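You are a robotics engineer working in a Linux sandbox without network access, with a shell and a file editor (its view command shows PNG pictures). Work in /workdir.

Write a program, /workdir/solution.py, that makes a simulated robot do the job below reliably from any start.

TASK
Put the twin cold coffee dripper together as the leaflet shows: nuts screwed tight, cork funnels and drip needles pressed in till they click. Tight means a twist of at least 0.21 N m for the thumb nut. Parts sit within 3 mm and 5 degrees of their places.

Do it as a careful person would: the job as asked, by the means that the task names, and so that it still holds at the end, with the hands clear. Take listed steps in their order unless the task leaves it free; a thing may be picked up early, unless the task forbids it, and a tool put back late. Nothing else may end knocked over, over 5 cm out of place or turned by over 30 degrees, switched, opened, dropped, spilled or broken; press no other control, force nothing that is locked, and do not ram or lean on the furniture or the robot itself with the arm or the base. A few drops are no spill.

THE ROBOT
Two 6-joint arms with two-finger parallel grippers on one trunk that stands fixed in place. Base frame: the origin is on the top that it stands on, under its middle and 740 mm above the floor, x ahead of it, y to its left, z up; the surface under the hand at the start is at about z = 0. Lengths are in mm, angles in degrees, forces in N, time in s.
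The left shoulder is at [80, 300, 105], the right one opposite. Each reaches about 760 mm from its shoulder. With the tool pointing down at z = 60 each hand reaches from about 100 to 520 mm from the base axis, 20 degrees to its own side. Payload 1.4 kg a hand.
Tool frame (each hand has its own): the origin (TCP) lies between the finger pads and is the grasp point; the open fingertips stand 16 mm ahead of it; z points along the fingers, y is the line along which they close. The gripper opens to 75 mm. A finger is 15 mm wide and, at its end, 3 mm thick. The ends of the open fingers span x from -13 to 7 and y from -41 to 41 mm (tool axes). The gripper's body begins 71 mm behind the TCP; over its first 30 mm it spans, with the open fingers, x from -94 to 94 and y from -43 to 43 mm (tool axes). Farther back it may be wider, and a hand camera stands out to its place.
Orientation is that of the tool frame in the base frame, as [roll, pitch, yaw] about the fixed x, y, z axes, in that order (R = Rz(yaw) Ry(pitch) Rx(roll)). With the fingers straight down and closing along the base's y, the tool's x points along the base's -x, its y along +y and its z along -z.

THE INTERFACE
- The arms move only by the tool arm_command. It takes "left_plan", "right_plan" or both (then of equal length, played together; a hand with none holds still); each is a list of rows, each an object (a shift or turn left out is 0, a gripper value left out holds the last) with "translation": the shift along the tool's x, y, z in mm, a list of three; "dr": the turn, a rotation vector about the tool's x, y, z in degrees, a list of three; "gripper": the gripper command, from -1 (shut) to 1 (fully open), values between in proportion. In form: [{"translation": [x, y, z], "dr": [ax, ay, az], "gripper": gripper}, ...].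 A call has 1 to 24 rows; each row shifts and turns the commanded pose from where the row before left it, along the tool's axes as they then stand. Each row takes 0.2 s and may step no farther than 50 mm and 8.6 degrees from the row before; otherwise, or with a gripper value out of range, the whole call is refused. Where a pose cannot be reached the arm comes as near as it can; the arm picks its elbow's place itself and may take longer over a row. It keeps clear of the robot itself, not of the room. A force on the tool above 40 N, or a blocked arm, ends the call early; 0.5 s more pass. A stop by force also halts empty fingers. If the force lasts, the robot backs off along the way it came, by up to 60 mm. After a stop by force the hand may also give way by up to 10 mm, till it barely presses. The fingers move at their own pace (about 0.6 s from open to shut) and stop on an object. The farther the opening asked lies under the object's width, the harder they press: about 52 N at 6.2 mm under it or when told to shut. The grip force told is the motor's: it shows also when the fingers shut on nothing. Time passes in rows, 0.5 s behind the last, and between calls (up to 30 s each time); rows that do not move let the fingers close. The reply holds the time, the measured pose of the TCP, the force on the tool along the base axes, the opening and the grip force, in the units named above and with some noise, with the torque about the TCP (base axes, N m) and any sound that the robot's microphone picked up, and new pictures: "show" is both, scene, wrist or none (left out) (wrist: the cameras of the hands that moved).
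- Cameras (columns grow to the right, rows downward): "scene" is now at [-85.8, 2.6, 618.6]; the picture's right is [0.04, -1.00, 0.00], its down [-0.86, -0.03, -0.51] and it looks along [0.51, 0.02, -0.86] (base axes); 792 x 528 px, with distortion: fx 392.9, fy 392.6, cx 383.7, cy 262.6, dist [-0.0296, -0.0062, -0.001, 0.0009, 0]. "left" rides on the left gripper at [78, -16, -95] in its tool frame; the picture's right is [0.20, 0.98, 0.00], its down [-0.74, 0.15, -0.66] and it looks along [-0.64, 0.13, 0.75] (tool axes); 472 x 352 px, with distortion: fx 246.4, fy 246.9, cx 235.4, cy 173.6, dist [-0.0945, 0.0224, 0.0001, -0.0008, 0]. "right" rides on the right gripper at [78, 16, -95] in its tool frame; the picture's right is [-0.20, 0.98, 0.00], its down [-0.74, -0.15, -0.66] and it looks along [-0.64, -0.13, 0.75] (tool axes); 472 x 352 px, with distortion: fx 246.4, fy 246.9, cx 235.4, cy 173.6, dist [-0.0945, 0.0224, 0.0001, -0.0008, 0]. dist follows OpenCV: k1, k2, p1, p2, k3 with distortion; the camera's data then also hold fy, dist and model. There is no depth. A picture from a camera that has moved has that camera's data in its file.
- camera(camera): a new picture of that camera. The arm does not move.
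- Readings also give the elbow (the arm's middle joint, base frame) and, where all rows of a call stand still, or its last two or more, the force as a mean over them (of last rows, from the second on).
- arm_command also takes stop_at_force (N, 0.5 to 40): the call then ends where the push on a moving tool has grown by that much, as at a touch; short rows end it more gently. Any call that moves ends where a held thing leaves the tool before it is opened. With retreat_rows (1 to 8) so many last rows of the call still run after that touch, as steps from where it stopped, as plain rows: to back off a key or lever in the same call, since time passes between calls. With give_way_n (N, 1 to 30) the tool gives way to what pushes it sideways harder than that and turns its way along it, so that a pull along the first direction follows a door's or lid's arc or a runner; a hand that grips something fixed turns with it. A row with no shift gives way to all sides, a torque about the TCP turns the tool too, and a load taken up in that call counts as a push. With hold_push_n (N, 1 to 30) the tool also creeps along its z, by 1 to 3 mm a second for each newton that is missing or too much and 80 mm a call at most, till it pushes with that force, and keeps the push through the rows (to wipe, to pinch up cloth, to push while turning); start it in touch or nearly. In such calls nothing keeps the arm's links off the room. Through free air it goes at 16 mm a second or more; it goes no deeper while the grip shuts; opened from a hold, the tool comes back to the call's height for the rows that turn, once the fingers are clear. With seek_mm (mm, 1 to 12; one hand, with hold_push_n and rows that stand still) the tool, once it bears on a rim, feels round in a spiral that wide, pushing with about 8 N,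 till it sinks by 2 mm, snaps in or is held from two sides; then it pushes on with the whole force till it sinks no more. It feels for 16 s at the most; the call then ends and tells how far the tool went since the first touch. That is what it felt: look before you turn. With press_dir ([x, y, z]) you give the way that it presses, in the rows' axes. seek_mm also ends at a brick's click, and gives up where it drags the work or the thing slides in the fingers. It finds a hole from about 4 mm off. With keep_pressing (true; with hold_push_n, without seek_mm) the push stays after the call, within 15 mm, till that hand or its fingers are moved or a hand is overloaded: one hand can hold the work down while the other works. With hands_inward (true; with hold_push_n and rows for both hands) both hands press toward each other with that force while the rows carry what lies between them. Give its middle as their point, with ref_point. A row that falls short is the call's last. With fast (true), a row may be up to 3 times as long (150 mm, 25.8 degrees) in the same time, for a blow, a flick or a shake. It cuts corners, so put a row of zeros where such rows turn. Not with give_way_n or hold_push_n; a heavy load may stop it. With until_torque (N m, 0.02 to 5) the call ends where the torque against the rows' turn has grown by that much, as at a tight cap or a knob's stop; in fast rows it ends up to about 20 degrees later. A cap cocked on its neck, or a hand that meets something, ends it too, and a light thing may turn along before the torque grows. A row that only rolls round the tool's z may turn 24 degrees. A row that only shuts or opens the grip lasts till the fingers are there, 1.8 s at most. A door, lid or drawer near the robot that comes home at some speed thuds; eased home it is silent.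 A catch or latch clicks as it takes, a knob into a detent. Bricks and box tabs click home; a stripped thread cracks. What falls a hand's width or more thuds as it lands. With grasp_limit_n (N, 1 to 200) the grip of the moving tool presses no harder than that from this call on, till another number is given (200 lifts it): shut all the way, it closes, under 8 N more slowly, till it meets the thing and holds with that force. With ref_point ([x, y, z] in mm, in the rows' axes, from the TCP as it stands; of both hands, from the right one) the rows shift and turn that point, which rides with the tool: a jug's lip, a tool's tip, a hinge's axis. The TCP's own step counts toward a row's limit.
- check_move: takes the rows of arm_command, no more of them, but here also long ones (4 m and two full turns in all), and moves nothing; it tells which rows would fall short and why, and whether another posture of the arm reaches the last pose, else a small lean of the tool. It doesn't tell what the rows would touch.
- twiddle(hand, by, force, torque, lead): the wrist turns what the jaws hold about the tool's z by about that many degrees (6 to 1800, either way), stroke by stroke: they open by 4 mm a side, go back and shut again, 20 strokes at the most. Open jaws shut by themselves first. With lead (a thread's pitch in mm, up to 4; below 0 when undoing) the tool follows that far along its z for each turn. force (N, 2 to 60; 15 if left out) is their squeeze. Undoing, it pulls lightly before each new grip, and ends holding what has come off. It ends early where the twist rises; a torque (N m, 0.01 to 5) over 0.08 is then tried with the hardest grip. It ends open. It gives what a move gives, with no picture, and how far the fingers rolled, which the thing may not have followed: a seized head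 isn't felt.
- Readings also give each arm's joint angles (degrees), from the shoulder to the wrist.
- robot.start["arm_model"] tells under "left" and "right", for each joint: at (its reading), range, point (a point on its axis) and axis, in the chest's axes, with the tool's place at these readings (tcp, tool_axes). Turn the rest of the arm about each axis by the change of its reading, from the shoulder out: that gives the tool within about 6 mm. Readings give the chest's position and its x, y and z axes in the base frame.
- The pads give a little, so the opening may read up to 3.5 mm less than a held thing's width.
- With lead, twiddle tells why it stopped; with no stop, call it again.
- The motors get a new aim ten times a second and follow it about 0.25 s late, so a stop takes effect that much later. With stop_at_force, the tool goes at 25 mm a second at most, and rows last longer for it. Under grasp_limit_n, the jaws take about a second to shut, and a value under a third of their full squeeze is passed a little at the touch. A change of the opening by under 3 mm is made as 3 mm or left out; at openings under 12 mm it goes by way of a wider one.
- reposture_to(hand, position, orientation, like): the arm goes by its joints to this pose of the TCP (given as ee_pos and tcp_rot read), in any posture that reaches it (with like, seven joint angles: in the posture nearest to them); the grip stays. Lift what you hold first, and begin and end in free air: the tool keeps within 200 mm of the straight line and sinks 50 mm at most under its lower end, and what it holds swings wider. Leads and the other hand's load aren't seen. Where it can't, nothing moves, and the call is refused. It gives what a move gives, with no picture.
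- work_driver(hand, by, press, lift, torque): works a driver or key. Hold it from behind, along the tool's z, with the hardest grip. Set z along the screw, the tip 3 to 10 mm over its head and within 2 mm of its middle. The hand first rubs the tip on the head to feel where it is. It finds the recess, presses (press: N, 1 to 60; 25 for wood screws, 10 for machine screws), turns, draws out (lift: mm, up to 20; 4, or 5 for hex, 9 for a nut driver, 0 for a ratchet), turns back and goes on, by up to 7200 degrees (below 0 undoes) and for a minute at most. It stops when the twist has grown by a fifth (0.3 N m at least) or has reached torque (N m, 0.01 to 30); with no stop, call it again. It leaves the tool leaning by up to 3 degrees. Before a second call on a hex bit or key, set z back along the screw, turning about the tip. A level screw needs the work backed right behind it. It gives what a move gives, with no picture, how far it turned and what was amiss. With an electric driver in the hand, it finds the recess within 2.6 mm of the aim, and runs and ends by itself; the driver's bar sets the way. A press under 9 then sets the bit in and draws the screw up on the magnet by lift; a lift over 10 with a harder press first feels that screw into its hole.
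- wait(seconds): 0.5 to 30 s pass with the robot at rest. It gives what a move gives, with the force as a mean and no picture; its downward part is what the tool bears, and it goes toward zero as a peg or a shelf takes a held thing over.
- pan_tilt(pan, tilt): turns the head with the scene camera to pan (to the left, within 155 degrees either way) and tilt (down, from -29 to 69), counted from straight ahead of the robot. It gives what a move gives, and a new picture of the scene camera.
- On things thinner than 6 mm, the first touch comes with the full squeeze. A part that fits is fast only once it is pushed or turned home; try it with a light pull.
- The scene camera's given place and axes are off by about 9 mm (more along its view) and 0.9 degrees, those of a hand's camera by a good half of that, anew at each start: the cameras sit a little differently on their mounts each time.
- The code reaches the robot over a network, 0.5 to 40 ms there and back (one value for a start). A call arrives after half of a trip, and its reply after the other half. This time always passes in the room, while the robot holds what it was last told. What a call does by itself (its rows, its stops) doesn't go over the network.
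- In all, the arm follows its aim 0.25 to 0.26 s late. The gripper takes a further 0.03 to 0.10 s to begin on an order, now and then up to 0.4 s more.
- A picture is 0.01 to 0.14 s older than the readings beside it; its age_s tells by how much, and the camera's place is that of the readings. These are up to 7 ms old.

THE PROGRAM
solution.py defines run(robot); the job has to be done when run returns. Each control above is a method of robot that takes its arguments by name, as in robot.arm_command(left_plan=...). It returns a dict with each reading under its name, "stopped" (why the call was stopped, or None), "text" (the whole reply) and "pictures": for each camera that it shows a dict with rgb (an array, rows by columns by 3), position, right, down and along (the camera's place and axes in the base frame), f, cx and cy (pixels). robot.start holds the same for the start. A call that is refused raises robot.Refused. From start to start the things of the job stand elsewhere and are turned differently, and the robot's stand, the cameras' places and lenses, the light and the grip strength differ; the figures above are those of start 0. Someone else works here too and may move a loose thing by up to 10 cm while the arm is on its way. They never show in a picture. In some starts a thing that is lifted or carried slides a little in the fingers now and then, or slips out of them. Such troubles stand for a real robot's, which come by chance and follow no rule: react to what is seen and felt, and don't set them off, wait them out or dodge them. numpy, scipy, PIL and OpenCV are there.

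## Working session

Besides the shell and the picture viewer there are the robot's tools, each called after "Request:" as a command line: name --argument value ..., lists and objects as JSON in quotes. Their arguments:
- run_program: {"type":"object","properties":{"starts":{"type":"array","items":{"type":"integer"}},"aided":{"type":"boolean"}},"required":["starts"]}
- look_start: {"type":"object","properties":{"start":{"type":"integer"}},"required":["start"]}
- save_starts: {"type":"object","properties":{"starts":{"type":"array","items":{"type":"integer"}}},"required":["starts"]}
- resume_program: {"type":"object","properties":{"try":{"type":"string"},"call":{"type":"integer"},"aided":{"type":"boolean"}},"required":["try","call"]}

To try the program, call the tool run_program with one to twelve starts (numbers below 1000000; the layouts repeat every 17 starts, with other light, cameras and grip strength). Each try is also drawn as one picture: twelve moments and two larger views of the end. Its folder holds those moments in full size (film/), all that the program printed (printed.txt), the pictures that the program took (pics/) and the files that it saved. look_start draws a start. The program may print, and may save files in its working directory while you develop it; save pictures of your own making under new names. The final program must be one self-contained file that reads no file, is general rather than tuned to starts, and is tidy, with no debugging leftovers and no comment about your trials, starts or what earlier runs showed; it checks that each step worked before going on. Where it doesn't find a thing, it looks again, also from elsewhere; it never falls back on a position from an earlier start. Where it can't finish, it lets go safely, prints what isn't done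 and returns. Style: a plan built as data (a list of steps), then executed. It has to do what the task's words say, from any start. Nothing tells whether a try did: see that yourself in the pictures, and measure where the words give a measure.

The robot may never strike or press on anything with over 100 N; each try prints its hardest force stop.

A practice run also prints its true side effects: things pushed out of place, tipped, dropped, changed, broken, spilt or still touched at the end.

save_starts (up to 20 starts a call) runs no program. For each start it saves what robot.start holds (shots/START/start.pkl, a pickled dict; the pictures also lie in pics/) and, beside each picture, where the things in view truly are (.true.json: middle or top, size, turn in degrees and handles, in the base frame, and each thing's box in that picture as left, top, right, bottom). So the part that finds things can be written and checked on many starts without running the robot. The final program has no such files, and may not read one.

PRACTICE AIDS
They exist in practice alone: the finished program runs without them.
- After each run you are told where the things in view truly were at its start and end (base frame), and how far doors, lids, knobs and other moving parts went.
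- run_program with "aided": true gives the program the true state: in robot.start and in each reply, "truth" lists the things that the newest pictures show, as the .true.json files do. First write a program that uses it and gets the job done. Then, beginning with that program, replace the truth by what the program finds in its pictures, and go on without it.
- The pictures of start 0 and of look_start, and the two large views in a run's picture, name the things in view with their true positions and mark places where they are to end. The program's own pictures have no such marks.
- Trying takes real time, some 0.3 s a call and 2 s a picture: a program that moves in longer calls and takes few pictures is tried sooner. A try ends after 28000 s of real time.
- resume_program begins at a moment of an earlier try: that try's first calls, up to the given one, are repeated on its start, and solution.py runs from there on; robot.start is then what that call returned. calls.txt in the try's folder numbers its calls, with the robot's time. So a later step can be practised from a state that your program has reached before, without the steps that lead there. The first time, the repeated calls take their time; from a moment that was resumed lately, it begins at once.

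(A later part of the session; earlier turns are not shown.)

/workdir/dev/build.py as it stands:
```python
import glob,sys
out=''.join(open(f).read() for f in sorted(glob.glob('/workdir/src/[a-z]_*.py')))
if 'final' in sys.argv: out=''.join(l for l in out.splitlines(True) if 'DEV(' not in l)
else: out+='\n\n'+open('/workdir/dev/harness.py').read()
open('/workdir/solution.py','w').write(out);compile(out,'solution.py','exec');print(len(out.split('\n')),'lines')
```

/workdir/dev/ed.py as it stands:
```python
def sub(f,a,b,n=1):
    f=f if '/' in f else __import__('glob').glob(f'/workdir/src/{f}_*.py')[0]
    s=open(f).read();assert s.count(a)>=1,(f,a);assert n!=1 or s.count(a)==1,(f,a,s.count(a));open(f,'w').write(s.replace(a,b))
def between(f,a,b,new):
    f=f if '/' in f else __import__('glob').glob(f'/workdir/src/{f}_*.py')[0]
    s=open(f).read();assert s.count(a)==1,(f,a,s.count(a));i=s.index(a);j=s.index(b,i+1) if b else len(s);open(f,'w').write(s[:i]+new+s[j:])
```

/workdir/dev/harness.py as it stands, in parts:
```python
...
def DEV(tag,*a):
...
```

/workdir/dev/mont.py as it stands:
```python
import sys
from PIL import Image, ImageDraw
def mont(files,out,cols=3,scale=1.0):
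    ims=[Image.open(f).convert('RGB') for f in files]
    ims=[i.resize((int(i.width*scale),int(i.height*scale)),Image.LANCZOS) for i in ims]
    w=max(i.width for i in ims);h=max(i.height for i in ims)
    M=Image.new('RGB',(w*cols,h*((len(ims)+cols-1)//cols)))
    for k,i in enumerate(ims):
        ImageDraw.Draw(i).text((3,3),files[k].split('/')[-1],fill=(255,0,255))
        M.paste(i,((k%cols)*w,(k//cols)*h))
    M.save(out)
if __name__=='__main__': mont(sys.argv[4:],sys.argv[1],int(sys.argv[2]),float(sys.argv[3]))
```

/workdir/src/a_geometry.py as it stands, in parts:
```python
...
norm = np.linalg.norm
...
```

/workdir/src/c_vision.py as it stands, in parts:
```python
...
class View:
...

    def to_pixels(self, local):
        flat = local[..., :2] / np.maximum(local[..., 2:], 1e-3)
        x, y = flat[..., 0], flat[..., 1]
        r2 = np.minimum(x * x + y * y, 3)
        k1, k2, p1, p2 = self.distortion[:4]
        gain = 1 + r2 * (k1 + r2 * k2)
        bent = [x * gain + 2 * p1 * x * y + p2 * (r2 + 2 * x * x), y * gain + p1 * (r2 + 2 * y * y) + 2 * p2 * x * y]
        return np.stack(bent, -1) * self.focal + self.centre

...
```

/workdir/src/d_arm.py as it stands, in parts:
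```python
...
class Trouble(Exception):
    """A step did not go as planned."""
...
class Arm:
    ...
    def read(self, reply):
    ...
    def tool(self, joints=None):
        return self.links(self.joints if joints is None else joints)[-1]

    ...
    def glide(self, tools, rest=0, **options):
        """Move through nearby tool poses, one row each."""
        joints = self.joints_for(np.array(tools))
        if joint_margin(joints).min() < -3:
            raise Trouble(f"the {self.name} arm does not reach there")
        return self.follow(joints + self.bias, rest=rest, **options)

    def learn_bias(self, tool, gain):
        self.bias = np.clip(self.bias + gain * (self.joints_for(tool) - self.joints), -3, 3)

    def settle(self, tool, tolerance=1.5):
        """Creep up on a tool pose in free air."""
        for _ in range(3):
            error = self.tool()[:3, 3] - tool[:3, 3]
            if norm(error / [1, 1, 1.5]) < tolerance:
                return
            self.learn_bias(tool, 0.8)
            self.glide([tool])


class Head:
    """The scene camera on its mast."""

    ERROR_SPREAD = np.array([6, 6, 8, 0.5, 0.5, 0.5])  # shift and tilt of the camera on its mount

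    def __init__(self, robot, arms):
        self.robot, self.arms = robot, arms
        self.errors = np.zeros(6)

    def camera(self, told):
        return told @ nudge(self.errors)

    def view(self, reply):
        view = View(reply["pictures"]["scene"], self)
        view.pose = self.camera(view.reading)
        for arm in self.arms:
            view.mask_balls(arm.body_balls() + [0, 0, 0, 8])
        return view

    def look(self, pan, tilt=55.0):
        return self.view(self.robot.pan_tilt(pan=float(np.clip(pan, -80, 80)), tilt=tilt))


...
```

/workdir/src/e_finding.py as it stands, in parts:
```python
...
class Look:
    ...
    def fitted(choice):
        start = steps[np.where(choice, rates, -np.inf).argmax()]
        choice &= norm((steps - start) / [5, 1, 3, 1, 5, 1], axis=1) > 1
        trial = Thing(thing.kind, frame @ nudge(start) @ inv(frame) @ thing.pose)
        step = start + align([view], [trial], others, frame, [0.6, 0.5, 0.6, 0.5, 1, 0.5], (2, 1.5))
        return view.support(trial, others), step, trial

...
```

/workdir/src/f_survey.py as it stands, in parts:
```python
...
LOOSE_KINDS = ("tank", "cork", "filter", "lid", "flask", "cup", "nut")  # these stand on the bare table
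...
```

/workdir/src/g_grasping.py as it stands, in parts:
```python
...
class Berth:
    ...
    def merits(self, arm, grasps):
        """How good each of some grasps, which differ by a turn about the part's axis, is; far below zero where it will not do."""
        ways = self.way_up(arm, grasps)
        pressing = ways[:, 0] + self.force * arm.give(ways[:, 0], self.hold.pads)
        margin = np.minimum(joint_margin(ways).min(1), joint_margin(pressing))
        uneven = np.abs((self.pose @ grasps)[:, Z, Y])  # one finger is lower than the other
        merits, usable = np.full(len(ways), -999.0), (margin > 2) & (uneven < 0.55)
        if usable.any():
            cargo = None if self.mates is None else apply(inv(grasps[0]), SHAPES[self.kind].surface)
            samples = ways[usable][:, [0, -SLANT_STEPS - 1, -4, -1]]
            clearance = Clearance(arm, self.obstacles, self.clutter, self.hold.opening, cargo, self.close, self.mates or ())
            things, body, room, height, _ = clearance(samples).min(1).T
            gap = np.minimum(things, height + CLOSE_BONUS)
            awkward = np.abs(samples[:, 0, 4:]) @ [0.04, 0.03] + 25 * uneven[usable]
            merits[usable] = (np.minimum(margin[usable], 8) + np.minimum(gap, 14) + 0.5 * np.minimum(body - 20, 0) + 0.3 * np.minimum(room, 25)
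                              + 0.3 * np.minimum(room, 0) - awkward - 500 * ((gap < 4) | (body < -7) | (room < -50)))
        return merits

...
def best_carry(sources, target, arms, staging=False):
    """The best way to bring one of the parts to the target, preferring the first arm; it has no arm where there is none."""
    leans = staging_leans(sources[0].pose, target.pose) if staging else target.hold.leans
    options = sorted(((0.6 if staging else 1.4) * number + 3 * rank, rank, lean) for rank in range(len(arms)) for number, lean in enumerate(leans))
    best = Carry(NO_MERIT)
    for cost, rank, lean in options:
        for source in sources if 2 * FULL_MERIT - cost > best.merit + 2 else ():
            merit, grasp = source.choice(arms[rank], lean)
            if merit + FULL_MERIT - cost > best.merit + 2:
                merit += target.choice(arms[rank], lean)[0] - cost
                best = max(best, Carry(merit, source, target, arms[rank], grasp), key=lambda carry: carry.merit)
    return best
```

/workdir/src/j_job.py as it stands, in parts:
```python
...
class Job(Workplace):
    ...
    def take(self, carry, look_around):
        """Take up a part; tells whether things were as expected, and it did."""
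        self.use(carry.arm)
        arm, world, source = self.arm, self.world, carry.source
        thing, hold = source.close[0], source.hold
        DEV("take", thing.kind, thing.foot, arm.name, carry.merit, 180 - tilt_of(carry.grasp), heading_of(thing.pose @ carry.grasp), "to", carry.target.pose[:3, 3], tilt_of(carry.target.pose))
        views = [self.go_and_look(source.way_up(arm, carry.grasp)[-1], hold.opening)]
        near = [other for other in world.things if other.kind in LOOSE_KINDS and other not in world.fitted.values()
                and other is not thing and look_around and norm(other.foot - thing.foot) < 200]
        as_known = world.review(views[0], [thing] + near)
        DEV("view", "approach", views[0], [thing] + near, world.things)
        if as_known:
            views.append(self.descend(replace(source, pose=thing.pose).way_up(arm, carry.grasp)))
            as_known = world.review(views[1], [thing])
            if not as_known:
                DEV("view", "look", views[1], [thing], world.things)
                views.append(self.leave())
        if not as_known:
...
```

View /tmp/m.jpg

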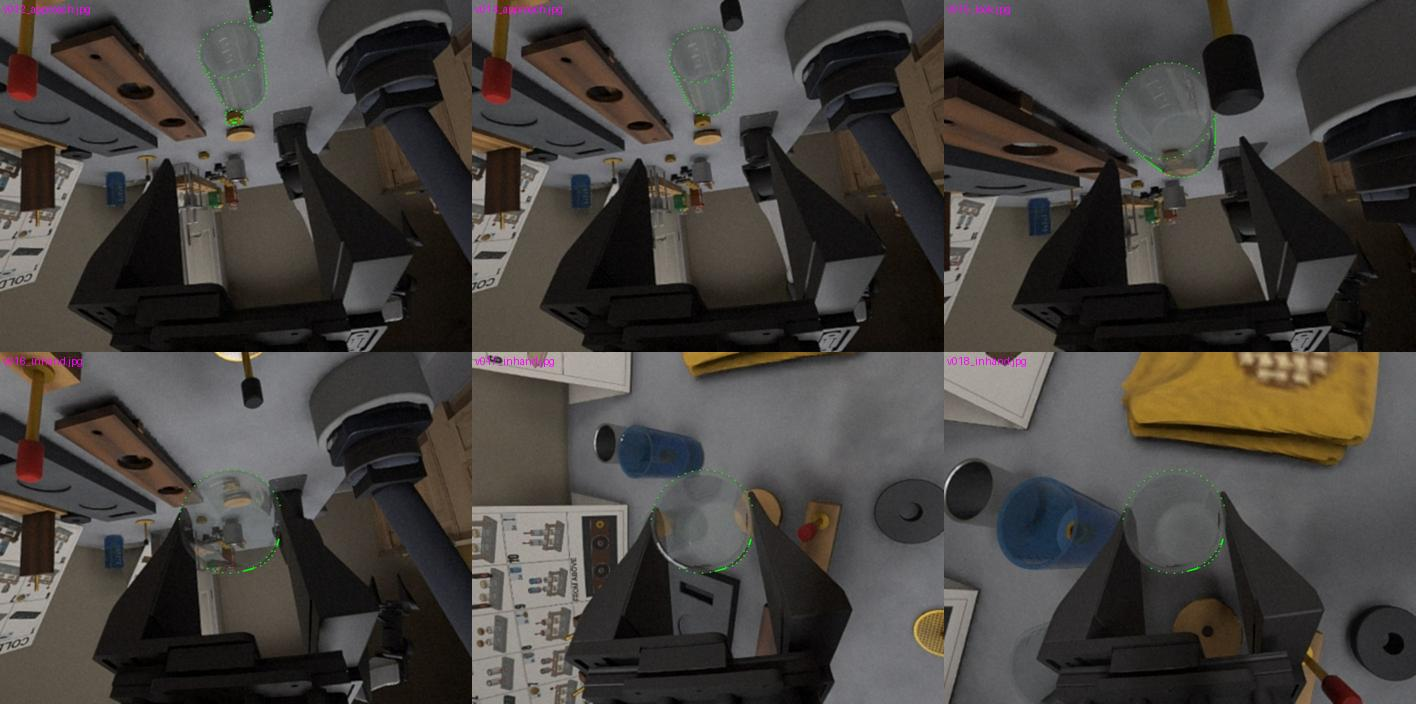

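```bash
cd /workdir; grep -h "^poise\|^take\|^gripped" runs/043_start12/log.txt | cut -c1-120; echo; grep -h "^poise\|^take\|^gripped" runs/044_start12/log.txt | cut -c1-120; python3 - <<'E'
import glob,re,numpy as np
for f in sorted(glob.glob('/workdir/runs/043*/log.txt')):
    L=open(f).read().splitlines();hand=None;E={'left':[],'right':[]};prev=''
    for l in L:
        if l.startswith('  #') and 'arm_command' in l: hand=l.split()[2]
        if l.startswith('poise') and prev!='poise': E[hand].append(np.linalg.norm([float(x) for x in re.findall(r'-?\d+\.?\d*',l)]))
        if not l.startswith('  #'): prev=l.split()[0]
    print(f.split('/')[-2],{h:(len(v),np.round(np.percentile(v,[50,90,100]),1).tolist()) for h,v in E.items() if v})
E
```

```text
take flask [533.72 361.74   0.  ] left 54.98 15.0 30.0
take flask [487.81 275.04   0.  ] left 56.72 15.0 -0.0
gripped 53.5 [ 0.48  0.59  0.73 -0.06  0.43 -0.02]
take flask [ 405.73 -123.79    0.  ] left 55.05 30.0 -50.0
gripped 52.8 [-1.5   0.16 -1.08 -0.   -0.57  0.  ]
poise [-2.77  1.13  0.98]
poise [-1.32  1.05 -1.05]
poise [-1.62  1.29 -1.14]
poise [ 0.59 -0.8   0.79]
poise [ 1.36 -0.41  1.18]

take flask [470.26 328.54  25.72] left 12.53 100.0 93.6 to [140.  56.  27.] 90.0
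take flask [469.55 331.96  25.72] left 10.55 105.0 94.42 to [140.  56.  27.] 90.0
take flask [449.09 325.32  25.72] left 7.72 110.0 93.53 to [140.  56.  27.] 90.0
gripped 53.8 [-0.23  0.06 -1.25  0.11  0.13 -0.1 ]
poise [-0.49 -0.48  1.86]
take flask [139.59  55.84  27.  ] right 40.19 50.0 90.0 to [ 340. -240.    0.] 0.0
take flask [133.42  52.96  27.  ] right 43.19 50.0 91.88 to [ 340. -240.    0.] 0.0
gripped 52.8 [-1.19 -0.05 -0.43 -0.18 -0.07  0.02]
poise [ 0.69  7.52 -1.13]
poise [ 0.07  3.41 -3.33]
poise [-1.57  0.71 -2.5 ]
take flask [ 405.73 -123.79    0.  ] right 56.79 22.0 10.0 to [373.31 128.02  19.  ] 0.0
gripped 53.5 [-3.54 -0.69 -3.   -0.08 -0.71  0.17]
poise [-5.16  3.8  -4.58]
poise [-1.    0.02 -8.83]
poise [ 0.69  1.05 -3.82]
poise [1.98 3.12 1.01]
poise [2.49 3.31 3.88]
take flask [ 340.04 -239.62    0.  ] right 54.73 15.0 0.54 to [374.25  28.02  19.  ] 0.0
gripped 53.3 [-0.49 -0.33 -1.22  0.02 -0.01 -0.03]
poise [-2.11  5.61 -2.6 ]
poise [-0.88  0.16 -7.72]
poise [-1.33  0.16 -3.69]
poise [-0.29  0.72  0.74]
043_start0 {'right': (5, [2.1, 7.1, 7.2])}
043_start10 {'left': (5, [4.4, 5.1, 5.3]), 'right': (15, [3.2, 7.5, 10.6])}
043_start11 {'left': (3, [5.8, 7.7, 8.2]), 'right': (10, [2.8, 4.4, 4.5])}
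043_start12 {'left': (1, [3.1, 3.1, 3.1])}
043_start13 {'left': (68, [2.5, 5.8, 14.0])}
043_start14 {'left': (6, [2.8, 3.6, 4.1])}
043_start15 {'left': (31, [3.0, 7.2, 7.7]), 'right': (2, [2.5, 3.3, 3.5])}Traceback (most recent call last):
  File "<stdin>", line 7, in <module>
IndexError: list index out of range
```

```bash
cd /workdir; python3 - <<'E'
exec(open('/workdir/dev/ed.py').read())
sub('g','+ 0.3 * np.minimum(room, 0) - awkward','+ 0.8 * np.minimum(room, 0) - awkward')
sub('g','(0.6 if staging else 1.4)','(0.4 if staging else 1.4)')
between('d','    def settle(','class Head','''    def settle(self, tool, tolerance=1.5):
        """Creep up on a tool pose in free air."""
        for _ in range(3):
            error = self.tool()[:3, 3] - tool[:3, 3]
            DEV("settle", error, self.reply[f"{self.name}_contact_force"])
            if norm(error / [1, 1, 1.5]) < tolerance:
                return
            if error[2] > 8:
                self.shunned.append(self.joints)
                raise Trouble(f"the {self.name} hand has come down on something")
            self.learn_bias(tool, 0.8)
            self.glide([tool])


''')
sub('j','''        near = [other for other in world.things if other.kind in LOOSE_KINDS and other not in world.fitted.values()
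                and other is not thing and look_around and norm(other.foot - thing.foot) < 200]
''','''        near = [other for other in world.things if other.kind in LOOSE_KINDS and other not in world.fitted.values()
                and other is not thing and look_around and norm(other.foot - thing.foot) < 200 and views[0].steepness(other.foot) > 0.5]
''')
sub('c','''    def to_pixels(self, local):''','''    def steepness(self, point):
        return (self.eye - point)[2] / norm(self.eye - point)

    def to_pixels(self, local):''')
E
python3 dev/build.py
```

```text
2475 lines
```

Request:
resume_program --try "043_start5" --call 91 --aided true

```text
start 5: the program ran to its end; ended at 387 s after 48 calls; force stops 0; side effects: none; picture: runs/045_start5/film.png
truly, at the start (base frame, mm): dripper shelf middle [245.0, 270.0, 17.0], turned -90.0 degrees; dripper leg middle [490.0, 320.0, 76.0], turned -90.0 degrees; coffee flask middle [131.0, 473.0, 36.0], turned -120.0 degrees; grounds cup middle [317.0, 470.0, 34.0], turned 31.0 degrees; mesh filter middle [567.0, 651.0, 30.0], turned -126.0 degrees; water tank middle [486.0, 585.0, 48.0], turned -97.0 degrees; tank lid middle [406.0, 470.0, 8.0], turned -89.0 degrees; dripper leg middle [490.0, 220.0, 76.0], turned -90.0 degrees; coffee flask middle [359.0, -44.0, 36.0], turned 30.0 degrees; grounds cup middle [387.0, 54.0, 34.0], turned 128.0 degrees; mesh filter middle [299.0, 46.0, 30.0], turned -25.0 degrees; water tank middle [588.0, -4.0, 48.0], turned -177.0 degrees; tank lid middle [480.0, 44.0, 8.0], turned 106.0 degrees; cork funnel middle [275.0, 566.0, 8.0], turned -76.0 degrees; thumb nut middle [489.0, 483.0, 8.0], turned 27.0 degrees; drip needle middle [230.0,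 83.0, 52.0], turned 90.0 degrees
truly, at the end (base frame, mm): dripper shelf middle [245.0, 270.0, 17.0], turned -90.0 degrees; dripper leg middle [490.0, 320.0, 76.0], turned -90.0 degrees; coffee flask middle [363.0, 367.0, 51.0], turned -174.0 degrees; tank lid middle [406.0, 470.0, 8.0], turned -89.0 degrees; dripper leg middle [490.0, 220.0, 76.0], turned -90.0 degrees; coffee flask middle [159.0, 656.0, 36.0], turned 174.0 degrees; grounds cup middle [387.0, 54.0, 34.0], turned 128.0 degrees; mesh filter middle [299.0, 46.0, 30.0], turned -25.0 degrees; water tank middle [588.0, -4.0, 48.0], turned -177.0 degrees; tank lid middle [480.0, 44.0, 8.0], turned 106.0 degrees; cork funnel middle [359.0, 403.0, 51.0], turned -174.0 degrees; thumb nut middle [489.0, 483.0, 8.0], turned 27.0 degrees; drip needle middle [230.0, 83.0, 52.0], turned 90.0 degrees; cork funnel middle [159.0, 652.0, 78.0], turned -54.0 degrees; drip needle middle [230.0, 27.0, 52.0], turned 90.0 degrees; dripper base middle [370.0, 270.0, 12.0], turned -90.0 degrees
CRASH urn getattr(self, step.action)(step)
           ~~~~~~~~~~~~~~~~~~~~~~~~~~^^^^^^
  File "solution.py", line 2161, in fit
    self.fetch(step)
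    ~~~~~~~~~~^^^^^^
  File "solution.py", line 1989, in fetch
    raise DeadEnd(f"no {step.kind} is to be found")
<run_path>.DeadEnd: no cork is to be found
```

Request:
resume_program --try "043_start14" --call 146 --aided true

```text
start 14: the program ran to its end; ended at 402 s after 39 calls; force stops 0; side effects: none; picture: runs/046_start14/film.png
truly, at the start (base frame, mm): dripper shelf middle [245.0, 270.0, 17.0], turned -90.0 degrees; dripper leg middle [490.0, 320.0, 76.0], turned -90.0 degrees; coffee flask middle [321.0, 595.0, 36.0], turned 24.0 degrees; grounds cup middle [472.0, 596.0, 34.0], turned 162.0 degrees; mesh filter middle [253.0, 502.0, 30.0], turned 87.0 degrees; water tank middle [588.0, 541.0, 48.0], turned 108.0 degrees; tank lid middle [409.0, 469.0, 8.0], turned 70.0 degrees; dripper leg middle [490.0, 220.0, 76.0], turned -90.0 degrees; coffee flask middle [364.0, 56.0, 36.0], turned 1.0 degrees; grounds cup middle [343.0, -46.0, 34.0], turned -60.0 degrees; mesh filter middle [489.0, 141.0, 30.0], turned -91.0 degrees; water tank middle [451.0, 63.0, 48.0], turned -82.0 degrees; tank lid middle [149.0, -10.0, 8.0], turned 108.0 degrees; cork funnel middle [75.0, 496.0, 8.0], turned -133.0 degrees; thumb nut middle [308.0, 456.0, 8.0], turned 174.0 degrees; drip needle middle [230.0, 83.0, 52.0], turned 90.0 degrees
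truly, at the end (base frame, mm): dripper shelf middle [371.0, 271.0, 131.0], turned -90.0 degrees; dripper leg middle [370.0, 385.0, 80.0], turned -90.0 degrees; coffee flask middle [369.0, 320.0, 55.0], turned -28.0 degrees; grounds cup middle [472.0, 596.0, 34.0], turned 162.0 degrees; mesh filter middle [253.0, 502.0, 30.0], turned 87.0 degrees; water tank middle [588.0, 541.0, 48.0], turned 108.0 degrees; tank lid middle [409.0, 469.0, 8.0], turned 70.0 degrees; dripper leg middle [370.0, 155.0, 80.0], turned -90.0 degrees; coffee flask middle [370.0, 221.0, 55.0], turned 11.0 degrees; grounds cup middle [343.0, -46.0, 34.0], turned -60.0 degrees; mesh filter middle [489.0, 141.0, 30.0], turned -91.0 degrees; water tank middle [446.0, 66.0, 48.0], turned -87.0 degrees; tank lid middle [149.0, -10.0, 8.0], turned 108.0 degrees; cork funnel middle [369.0, 320.0, 92.0], turned 127.0 degrees; thumb nut middle [370.0, 385.0, 150.0], turned 174.0 degrees; drip needle middle [230.0, 83.0, 52.0], turned 90.0 degrees
```

```bash
cd /workdir; grep -v "^route" runs/045_start5/log.txt | cut -c1-200 | head -60; sed -n '/STEP fit the right cork state_76/,/STEP fit the right cork state_91/p' runs/043_start5/log.txt | grep -v "^route" | cut -c1-200
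```

```text
STEP fit the right cork state_91.pkl sim 0 real 0
take cork [371.07 210.03  81.1 ] left 47.09 11.0 -10.22 to [140. 580.   0.] 0.0
  #92 arm_command left t=221.5 real=2.2 rows=5 F=[-2.5, 0.8, -2.2] w=75.0 
review cork [371.07 210.03  81.1 ] [-1.31  3.57  0.  ] 0.39
review cup [387.45  44.38  -0.  ] [-0.09  2.23 -0.  ] 0.62
   pic v001_approach.jpg
  #93 arm_command left t=223.8 real=3.3 rows=8 F=[0.7, 0.4, 1.2] w=75.0 
review cork [369.76 213.6   81.1 ] [ 0.89 -0.77  0.  ] 0.24
pinpoint [-0.04  0.01 -0.  ]
   pic v002_look.jpg
   truth cork [370.0, 320.0, 92.0] [84.0, 100.0] tilt 0 yaw 174.0 | believed-true [  -0.14 -106.33] -2.9 tilt 1.1
  #94 arm_command left t=225.2 real=1.4 rows=3 F=[2.2, -2.2, 2.5] w=75.0 
settle [-0.38  0.2   5.29] [2.2, -2.2, 2.5]
  #95 arm_command left t=225.9 real=0.9 rows=1 F=[-2.0, -0.4, 1.6] w=75.0 
settle [ 0.33  0.22 -0.29] [-2.0, -0.4, 1.6]
  #96 arm_command left t=227.7 real=3.5 rows=5 F=[-0.7, -0.1, 1.2] w=53.6 
gripped 53.6 [ 0.14  0.45 -1.08 -0.24  0.08 -0.04]
  #97 arm_command left t=230.2 real=5.9 rows=10 F=[-1.0, 0.0, -2.7] w=53.6 
inhand [-0.04 -0.08 -0.15 -0.03 -2.45 -0.  ] 42.78 [ 1.91  0.16  3.29 -0.1   9.47  0.02] 73.03
   truth cork [370.0, 320.0, 92.0] [84.0, 100.0] tilt 0 yaw 174.0 | believed-true [  -4.43 -104.91] 39.6 tilt 2.4
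   pic v003_inhand.jpg
SLID [0.25 0.15 3.51] 30.25
bring 22.03 79.77
  #98 arm_command left t=234.2 real=11.4 rows=17 F=[0.2, 2.1, -0.1] w=53.6 
inhand [-2.16  0.12  1.14 -0.08  0.47 -0.  ] 76.03 [-2.22  0.18  1.82 -0.18  2.62  0.01] 72.54
   truth cork [359.0, 403.0, 51.0] [16.0, 87.0] tilt 89 yaw -174.0 | believed-true [-224.06  143.92] 92.4 tilt 1.0
   pic v004_inhand.jpg
  #99 arm_command left t=236.5 real=4.8 rows=8 F=[-0.3, -4.4, 21.3] w=53.6 
inhand [-1.94  0.03 -2.03  0.17 -2.05  0.01] 21.23 [ 0.11 -0.02  2.11  0.21 13.63 -0.05] 74.7
   truth cork [359.0, 403.0, 51.0] [16.0, 87.0] tilt 89 yaw -174.0 | believed-true [-213.17  193.98] 47.8 tilt 6.5
   pic v005_inhand.jpg
SLID [-0.35 -1.87  1.89] 53.47
  #100 arm_command left t=238.1 real=3.2 rows=5 F=[-1.8, -5.3, 16.8] w=53.6 
poise [ 9.73 43.13 52.24]
  #101 arm_command left t=239.4 real=2.8 rows=4 F=[-1.3, -6.5, 23.5] w=53.6 
poise [ 9.28 44.46 47.45]
  #102 arm_command left t=240.7 real=2.5 rows=4 F=[-0.6, -9.0, 23.3] w=53.6 
poise [ 8.62 45.63 46.99]
  #103 arm_command left t=242.1 real=2.6 rows=4 F=[-3.5, -6.2, 23.2] w=53.6 
poise [10.34 45.71 46.81]
  #104 arm_command left t=243.4 real=3.5 rows=4 F=[-1.5, -8.2, 24.3] w=53.6 
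poise [ 9.56 46.34 46.84]
  #105 arm_command left t=247.1 real=7.9 rows=16 F=[-2.6, -6.9, 25.3] w=53.6 
lower [11.7  41.71 73.97 16.82 -4.94  0.19] -5 -1.5
  #106 arm_command left t=248.4 real=4.0 rows=4 F=[-1.6, -1.7, 1.5] w=53.6 
  #107 arm_command left t=250.0 real=1.7 rows=4 F=[0.1, 0.2, 1.6] w=74.5 
  #108 arm_command left t=252.7 real=3.1 rows=11 F=[-0.8, 0.6, -1.0] w=74.5 
take cork [157.59 641.1    0.  ] left 56.83 10.0 89.78 to [371.43 210.83  89.5 ] 0.0
  #109 arm_command left t=254.9 real=3.1 rows=8 F=[-0.6, -2.8, -1.3] w=74.5 
review cork [157.59 641.1    0.  ] [-0.03  7.03  0.  ] 0.14
lost cork [157.59 641.1    0.  ]
   pic v006_approach.jpg
search ['cork'] [157.59 641.1   15.  ]
  #110 arm_command left t=258.9 real=4.3 rows=13 F=[0.4, -2.0, -1.7] w=74.5 
   pic v007_search.jpg
fallen cork [(np.float64(0.29), array([158.22, 655.71,   8.  ]), 0), (np.float64(0.09), array([158.89, 625.55,   8.  ]), 0), (np.float64(0.02), array([143.88, 692.24,   8.  ]), 0), (np.float64(0.01), 
  #111 arm_command left t=261.7 real=2.4 rows=10 F=[3.8, -4.4, -4.7] w=74.5 
  #112 pan_tilt right t=262.9 real=3.1 rows=0 F=[1.1, 1.0, -0.7] w=75.0 
   pic v008_search.jpg
fallen cork [(0.0, array([213.63,  47.09,   8.  ]), 0), (0.0, array([370.82, 209.11,  91.5 ]), 0)]
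STEP fit the right cork state_76.pkl sim 188.8 real 282
take cork [78.53 66.81  0.  ] left 46.63 34.0 -130.0
  #77 arm_command left t=194.6 real=6.2 rows=24 F=[1.2, -0.4, 0.4] w=74.8 
review cork [78.53 66.81  0.  ] [-2.6  -2.94  0.  ] 0.78
   pic v033_approach.jpg
  #78 arm_command left t=196.8 real=3.4 rows=8 F=[1.4, -2.3, 0.0] w=74.8 
review cork [75.94 63.87  0.  ] [-0.69  0.08  0.  ] 0.46
pinpoint [1.93 2.75 1.73 0.  ]
   pic v034_look.jpg
   truth cork [370.0, 320.0, 92.0] [84.0, 100.0] tilt 0 yaw 174.0 | believed-true [-292.82 -253.3 ] -82.3 tilt 0.0
  #79 arm_command left t=198.0 real=1.4 rows=3 F=[-1.6, 0.0, 1.0] w=74.8 
  #80 arm_command left t=198.8 real=0.9 rows=1 F=[0.5, 0.4, 1.0] w=74.8 
  #81 arm_command left t=200.5 real=2.4 rows=5 F=[-0.9, 2.0, 2.2] w=53.4 
gripped 53.4 [-1.72  1.08 -1.06 -0.27  0.07  0.22]
  #82 arm_command left t=203.0 real=5.2 rows=10 F=[-0.4, -0.4, -0.5] w=53.4 
inhand [-0.19  0.01 -0.43 -0.   -0.98  0.  ] 0.43 [-3.17  0.48  2.59 -0.3  -1.05  0.19] 0.55
   truth cork [370.0, 320.0, 92.0] [84.0, 100.0] tilt 0 yaw 174.0 | believed-true [-258.46 -213.95] 12.5 tilt 1.0
SLID [-2.32 -3.61 -0.4 ]
   pic v035_inhand.jpg
bring 29.29 -10.23
  #83 arm_command left t=207.7 real=7.6 rows=20 F=[-2.1, 0.3, -1.8] w=53.4 
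inhand [-0.3   0.22  0.43  0.01  0.59 -0.03] 0.52 [-0.83  0.31  1.19  0.1   0.38 -0.1 ] 0.52
   truth cork [370.0, 320.0, 92.0] [84.0, 100.0] tilt 0 yaw 174.0 | believed-true [ -18.94 -105.9 ] 39.5 tilt 0.6
   pic v036_inhand.jpg
  #84 arm_command left t=210.0 real=4.2 rows=8 F=[0.2, 0.0, 1.6] w=53.4 
inhand [-0.23  0.14  0.37  0.01  0.68 -0.02] 0.54 [-0.87  0.14  1.35 -0.09  0.25  0.04] 0.52
   truth cork [370.0, 320.0, 92.0] [84.0, 100.0] tilt 0 yaw 174.0 | believed-true [   1.97 -110.09] 20.2 tilt 0.3
   pic v037_inhand.jpg
locate [-2.06  2.31 -1.01 -0.12  0.51  0.27] 0.78 {}
   pic v038_seat.jpg
goal [0. 0. 0.] [-1.98  1.94 -0.99 -0.12  0.51  0.27]
  #85 arm_command left t=211.7 real=2.7 rows=4 F=[0.8, -1.2, 1.2] w=53.4 
poise [0.54 0.13 2.31]
  #86 arm_command left t=212.8 real=1.8 rows=3 F=[-0.2, -0.5, 1.5] w=53.4 
lower [-0.47  0.16  6.61 -0.1  -0.15 -0.16] 4 9
  #87 arm_command left t=213.5 real=1.5 rows=1 F=[0.8, -0.7, 1.6] w=53.4 
  #88 arm_command left t=215.0 real=1.5 rows=4 F=[0.5, 0.2, 0.4] w=75.0 
  #89 arm_command left t=217.3 real=3.6 rows=9 F=[1.4, -0.1, -1.5] w=75.0 
locate [-2.29  1.27 -0.29 -0.19  0.55 -0.12] 0.86 {('flask', -50.0): array([ 2.39, -0.45])}
   pic v039_seat.jpg
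VERIFY fit the right cork [-0.52  0.71 -8.9   1.11 -0.12  0.  ] 0.3 0.44
   pic v040_verify.jpg
   truth cork [370.0, 320.0, 92.0] [84.0, 100.0] tilt 0 yaw 174.0 | believed-true [   1.43 -109.17] 6.0 tilt 0.0
TROUBLE fit the right cork the cork sits askew
  #90 reposture_to left t=218.5 real=1.1 rows=0 F=[0.2, 0.3, -0.1] w=75.0 
  #91 arm_command left t=219.8 real=1.6 rows=4 F=[-0.3, 0.8, -0.3] w=75.0 
STEP fit the right cork state_91.pkl sim 219.8 real 329
```

```bash
cd /workdir/runs/045_start5; python3 ../../dev/mont.py /tmp/m.jpg 3 0.5 v00[1-9]*; ls ../043_start5 | grep -A12 v03
```

```text
v030_seat.jpg
v031_verify.jpg
v032_seat.jpg
v033_approach.jpg
v034_look.jpg
v035_inhand.jpg
v036_inhand.jpg
v037_inhand.jpg
v038_seat.jpg
v039_seat.jpg
v040_verify.jpg
v041_approach.jpg
v042_look.jpg
v043_search.jpg
v044_search.jpg
v045_search.jpg
v046_search.jpg
v047_search.jpg
v048_search.jpg
v049_search.jpg
v050_search.jpg
v051_search.jpg
```

View /tmp/m.jpg

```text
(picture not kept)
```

```bash
cd /workdir; sed -n '/STEP fit the right cork/,/STEP fit the left leg/p' runs/043_start2/log.txt | grep -v "^route\|pic v\|^inhand\|^review" | cut -c1-170 | head -120; grep -h "VERIFY" runs/043*/log.txt | awk '{k=$5; if($4=="shelf")k="shelf"; n[k]++; m=$(NF-1); if(m<0.3) lo[k]++; if(!(k in mn)||m<mn[k]) mn[k]=m} END{for(k in n) print k,n[k],lo[k],mn[k]}'
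```

```text
STEP fit the right cork state_98.pkl sim 261.8 real 368
take cork [  88.04 -150.84   -0.  ] left 46.45 39.0 -110.0
  #99 arm_command left t=266.5 real=6.3 rows=17 F=[-0.3, 0.4, 1.9] w=75.0 
  #100 arm_command left t=268.7 real=3.1 rows=8 F=[0.7, 1.1, 1.6] w=75.0 
pinpoint [0.87 4.73 2.3  0.  ]
   truth cork [90.0, -149.0, 8.0] [0.0, 16.0] tilt 0 yaw -79.0 | believed-true [-4.68 -2.9 ] 2.3 tilt 0.0
  #101 arm_command left t=269.9 real=1.3 rows=3 F=[0.0, -1.4, 1.5] w=75.0 
  #102 arm_command left t=270.6 real=0.7 rows=1 F=[-0.2, 0.4, 1.1] w=75.0 
  #103 arm_command left t=272.4 real=2.2 rows=5 F=[0.2, -0.3, 1.3] w=54.9 
gripped 54.9 [ 0.18 -0.85 -1.15  0.15  0.28 -0.01]
  #104 arm_command left t=274.9 real=4.2 rows=10 F=[0.1, -0.8, -2.1] w=54.9 
   truth cork [109.0, -90.0, 101.0] [92.0, 109.0] tilt 1 yaw -79.0 | believed-true [-1.49 -2.41] 3.1 tilt 1.6
SLID [-1.65 -6.65 -1.49]
bring 29.46 -40.05
  #105 arm_command left t=278.2 real=6.1 rows=13 F=[-0.2, -0.7, 1.0] w=54.9 
   truth cork [370.0, 119.0, 92.0] [84.0, 100.0] tilt 0 yaw -81.0 | believed-true [-18.62 -90.67] 44.7 tilt 0.1
  #106 arm_command left t=280.4 real=4.1 rows=8 F=[-0.8, 0.5, 1.6] w=54.9 
   truth cork [370.0, 119.0, 92.0] [84.0, 100.0] tilt 0 yaw -81.0 | believed-true [  -4.1  -103.12] 21.8 tilt 0.3
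locate [ 0.16 -0.11 -0.71  0.18  0.18  0.22] 0.94 {}
goal [0. 0. 0.] [-0.03 -0.24 -0.71  0.18  0.18  0.22]
  #107 arm_command left t=282.2 real=2.7 rows=4 F=[-0.5, 0.0, 1.1] w=54.9 
poise [-3.06 -0.42  4.27]
  #108 arm_command left t=283.6 real=3.0 rows=4 F=[-0.2, -0.1, 1.3] w=54.9 
poise [ 0.1  -1.22  3.  ]
  #109 arm_command left t=284.9 real=1.8 rows=4 F=[-0.3, -0.5, 1.5] w=54.9 
poise [ 0.12  0.27 -0.68]
  #110 arm_command left t=285.8 real=1.8 rows=2 F=[0.3, -0.6, 1.3] w=54.9 
lower [ 0.8  -0.35  6.1  -0.07 -0.03  0.15] 4 9
  #111 arm_command left t=286.6 real=1.1 rows=1 F=[-0.7, 0.8, -0.2] w=54.9 
  #112 arm_command left t=288.1 real=1.5 rows=4 F=[0.7, -1.8, 0.6] w=74.7 
  #113 arm_command left t=290.4 real=2.9 rows=9 F=[-0.1, -0.2, -2.6] w=74.7 
locate [ 0.14 -0.23 -0.66  0.12  0.14  0.22] 0.84 {}
VERIFY fit the right cork [ 0.56  4.64 -4.69  3.36 -0.44 -0.  ] 0.38 0.4
   truth cork [370.0, 119.0, 92.0] [84.0, 100.0] tilt 0 yaw -81.0 | believed-true [  -2.07 -101.06] 6.0 tilt 0.0
STEP press the right cork state_113.pkl sim 290.4 real 413
  #114 arm_command left t=293.0 real=1.8 rows=7 F=[-1.9, 0.7, -0.2] w=26.1 
  #115 arm_command left t=295.1 real=2.4 rows=8 F=[-1.1, -0.5, 1.6] w=26.1 
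locate [ 0.59 -0.52 -0.84 -0.01  0.06  0.2 ] 0.66 {('flask', -50.0): array([-0.26, -0.31]), ('cork', -50.0): array([-0.41,  0.2 ])}
  #116 arm_command left t=296.6 real=1.5 rows=3 F=[2.0, -3.0, 2.0] w=26.1 
  #117 arm_command left t=297.4 real=1.0 rows=1 F=[1.0, -1.1, 1.2] w=26.1 
  #118 arm_command left t=298.5 real=2.4 rows=3 F=[0.1, 0.3, 8.9] w=25.8 
  #119 arm_command left t=299.6 real=1.9 rows=3 F=[-0.1, 0.6, 12.2] w=25.5 
press 19 [-1.26  1.06 -7.29]
  #120 arm_command left t=300.7 real=1.8 rows=3 F=[0.6, -1.3, 16.9] w=25.5 
press 19 [-0.91  1.26 -7.76]
  #121 arm_command left t=301.8 real=2.1 rows=3 F=[0.7, -0.5, 19.0] w=25.5 
press 19 [-0.94  1.29 -8.08]
  #122 arm_command left t=303.0 real=3.9 rows=3 F=[0.6, -0.3, 20.7] w=25.5 
press 22 [-1.9   1.85 -9.12]
  #123 arm_command left t=304.1 real=1.7 rows=3 F=[-1.0, 0.5, 22.8] w=25.5 
press 22 [-1.46  2.31 -9.66]
  #124 arm_command left t=305.2 real=1.8 rows=3 F=[-0.2, 0.2, 24.2] w=25.5 
press 26 [ -2.08   2.95 -11.88]
  #125 arm_command left t=306.3 real=1.7 rows=3 F=[0.6, -0.7, 27.1] w=25.5 
press 26 [ -2.51   2.82 -14.91]
  #126 arm_command left t=307.4 real=1.8 rows=3 F=[0.4, -0.4, 29.5] w=25.5 
press 30 [ -2.35   3.37 -15.25]
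  #127 reposture_to left t=308.3 real=1.2 rows=0 F=[-5.0, 4.0, -2.1] w=26.1 
  #128 arm_command left t=309.0 real=1.4 rows=1 F=[-0.1, -1.3, 0.1] w=26.1 
  #129 arm_command left t=310.5 real=2.0 rows=4 F=[1.2, 0.0, 0.7] w=26.1 
  #130 arm_command left t=313.2 real=3.0 rows=10 F=[-2.5, 2.2, -2.1] w=26.1 
locate [ 0.88 -0.72 -0.42 -0.    0.32  0.1 ] 0.8 {('flask', -50.0): array([ 0.6 , -0.67])}
VERIFY press the right cork [ 0.32  5.95 -1.46 12.01 -1.19 -0.  ] 0.44 0.9
   truth cork [370.0, 119.0, 92.0] [84.0, 100.0] tilt 0 yaw -81.0 | believed-true [  -2.07 -101.06] 6.0 tilt 0.0
TROUBLE press the right cork the cork sits askew
  #131 reposture_to left t=314.6 real=1.8 rows=0 F=[-0.9, 0.1, 0.9] w=26.1 
  #132 arm_command left t=316.4 real=1.6 rows=4 F=[0.4, 0.2, 0.4] w=42.3 
STEP press the right cork state_132.pkl sim 316.4 real 660
take cork [362.45  20.28  88.54] left 50.02 22.0 -20.19
  #133 arm_command left t=319.0 real=2.5 rows=8 F=[-0.2, -0.4, 2.2] w=75.0 
  #134 arm_command left t=321.6 real=2.7 rows=8 F=[-0.9, 0.5, 0.4] w=75.0 
pinpoint [ 0.07 -1.01 -0.98 -0.  ]
   truth cork [370.0, 119.0, 92.0] [84.0, 100.0] tilt 0 yaw -81.0 | believed-true [  -3.75 -100.73] 3.4 tilt 12.1
  #135 arm_command left t=323.1 real=1.3 rows=3 F=[2.3, -3.0, 1.1] w=75.0 
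  #136 arm_command left t=324.0 real=0.8 rows=1 F=[-5.1, 4.2, -2.3] w=75.0 
  #137 arm_command left t=325.9 real=2.9 rows=5 F=[1.8, -2.9, 2.0] w=54.0 
gripped 54.0 [-0.74 -0.14 -0.08 -0.04 -0.06 -0.12]
  #138 arm_command left t=328.6 real=4.3 rows=10 F=[2.9, -2.1, 1.6] w=54.0 
   truth cork [370.0, 119.0, 92.0] [84.0, 100.0] tilt 0 yaw -81.0 | believed-true [ -8.38 -96.88] 48.9 tilt 3.9
SLID [ 1.89 -0.47 -0.18]
bring 29.43 -40.06
  #139 arm_command left t=330.6 real=3.6 rows=5 F=[2.6, -2.8, 1.5] w=54.0 
   truth cork [370.0, 119.0, 92.0] [84.0, 100.0] tilt 0 yaw -81.0 | believed-true [ -8.28 -94.69] 37.8 tilt 0.6
  #140 arm_command left t=333.2 real=4.4 rows=8 F=[1.0, -0.5, 1.5] w=54.0 
   truth cork [370.0, 119.0, 92.0] [84.0, 100.0] tilt 0 yaw -81.0 | believed-true [  -1.89 -100.28] 21.8 tilt 0.6
locate [-1.38 -1.01 -0.33  0.03 -0.35  0.29] 0.9 {('flask', -50.0): array([ 0.59, -0.82])}
goal [0. 0. 0.] [-0.78 -1.83 -0.33  0.03 -0.35  0.29]
  #141 arm_command left t=335.4 real=2.8 rows=4 F=[1.2, -0.3, 2.1] w=54.0 
poise [1.13 1.72 5.09]
  #142 arm_command left t=336.9 real=1.8 rows=4 F=[0.0, -0.3, 1.6] w=54.0 
poise [1.25 0.7  2.1 ]
  #143 arm_command left t=338.4 real=1.8 rows=4 F=[1.3, -0.1, 1.3] w=54.0 
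poise [-1.24  0.11 -1.66]
  #144 arm_command left t=339.9 real=2.3 rows=4 F=[0.7, 0.3, 1.4] w=54.0 
poise [ 0.01 -1.26  1.39]
  #145 arm_command left t=341.4 real=2.2 rows=4 F=[1.6, -0.2, 1.6] w=54.0 
poise [0.11 0.17 0.46]
  #146 arm_command left t=342.7 real=2.0 rows=3 F=[0.4, -0.7, 3.2] w=54.0 
lower [-0.77 -0.12  6.04  0.19  0.36 -0.  ] 4 9
  #147 arm_command left t=343.6 real=1.7 rows=1 F=[-2.1, 0.9, -1.8] w=54.0 
  #148 arm_command left t=345.3 real=1.6 rows=4 F=[0.5, 0.6, 0.7] w=75.0 
  #149 arm_command left t=347.8 real=2.6 rows=9 F=[1.1, -0.7, -1.6] w=75.0 
locate [-0.04 -1.02 -0.37 -0.   -0.12  0.19] 0.8 {('flask', -50.0): array([ 0.22, -0.52])}
VERIFY press the right cork [-0.7   3.4  -1.46  8.34  1.83 -0.  ] 0.54 0.84
   truth cork [370.0, 119.0, 92.0] [84.0, 100.0] tilt 0 yaw -81.0 | believed-true [  -2.07 -101.06] 6.0 tilt 0.0
TROUBLE press the right cork the cork sits askew
  #150 reposture_to left t=349.3 real=1.2 rows=0 F=[1.9, 0.1, 0.9] w=75.0 
  #151 arm_command left t=351.4 real=2.3 rows=4 F=[-0.2, -0.2, 0.2] w=75.0 
STEP press the right cork state_151.pkl sim 351.4 real 707
take cork [364.88  19.59  88.54] left 49.28 34.0 -30.04
  #152 arm_command left t=353.7 real=2.5 rows=4 F=[3.4, -1.6, 0.1] w=75.0 
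  #153 arm_command left t=356.2 real=2.4 rows=8 F=[-0.5, 1.0, 1.4] w=75.0 
pinpoint [-0.07 -0.54 -0.12  0.  ]
   truth cork [370.0, 119.0, 92.0] [84.0, 100.0] tilt 0 yaw -81.0 | believed-true [  -4.75 -101.62] 4.3 tilt 8.5
  #154 arm_command left t=357.7 real=1.6 rows=3 F=[0.1, 0.1, 1.3] w=75.0 
  #155 arm_command left t=358.6 real=0.9 rows=1 F=[0.0, -0.3, 1.9] w=75.0 
  #156 arm_command left t=360.4 real=2.1 rows=5 F=[-0.6, 0.3, 0.7] w=54.9 
gripped 54.9 [ 0.53 -0.45  1.53  0.02  0.38  0.08]
  #157 arm_command left t=363.1 real=3.6 rows=10 F=[0.2, 0.6, -1.6] w=54.9 
   truth cork [370.0, 119.0, 92.0] [84.0, 100.0] tilt 0 yaw -81.0 | believed-true [-12.29 -94.76] 42.8 tilt 9.8
shelf 8  0.69
nut 16 1 0.21
leg 19  0.6
flask 23 2 0.2
lid 8  0.73
tank 10  0.66
needle 8  0.44
cork 25  0.3
cup 13  0.58
filter 12  0.58
```

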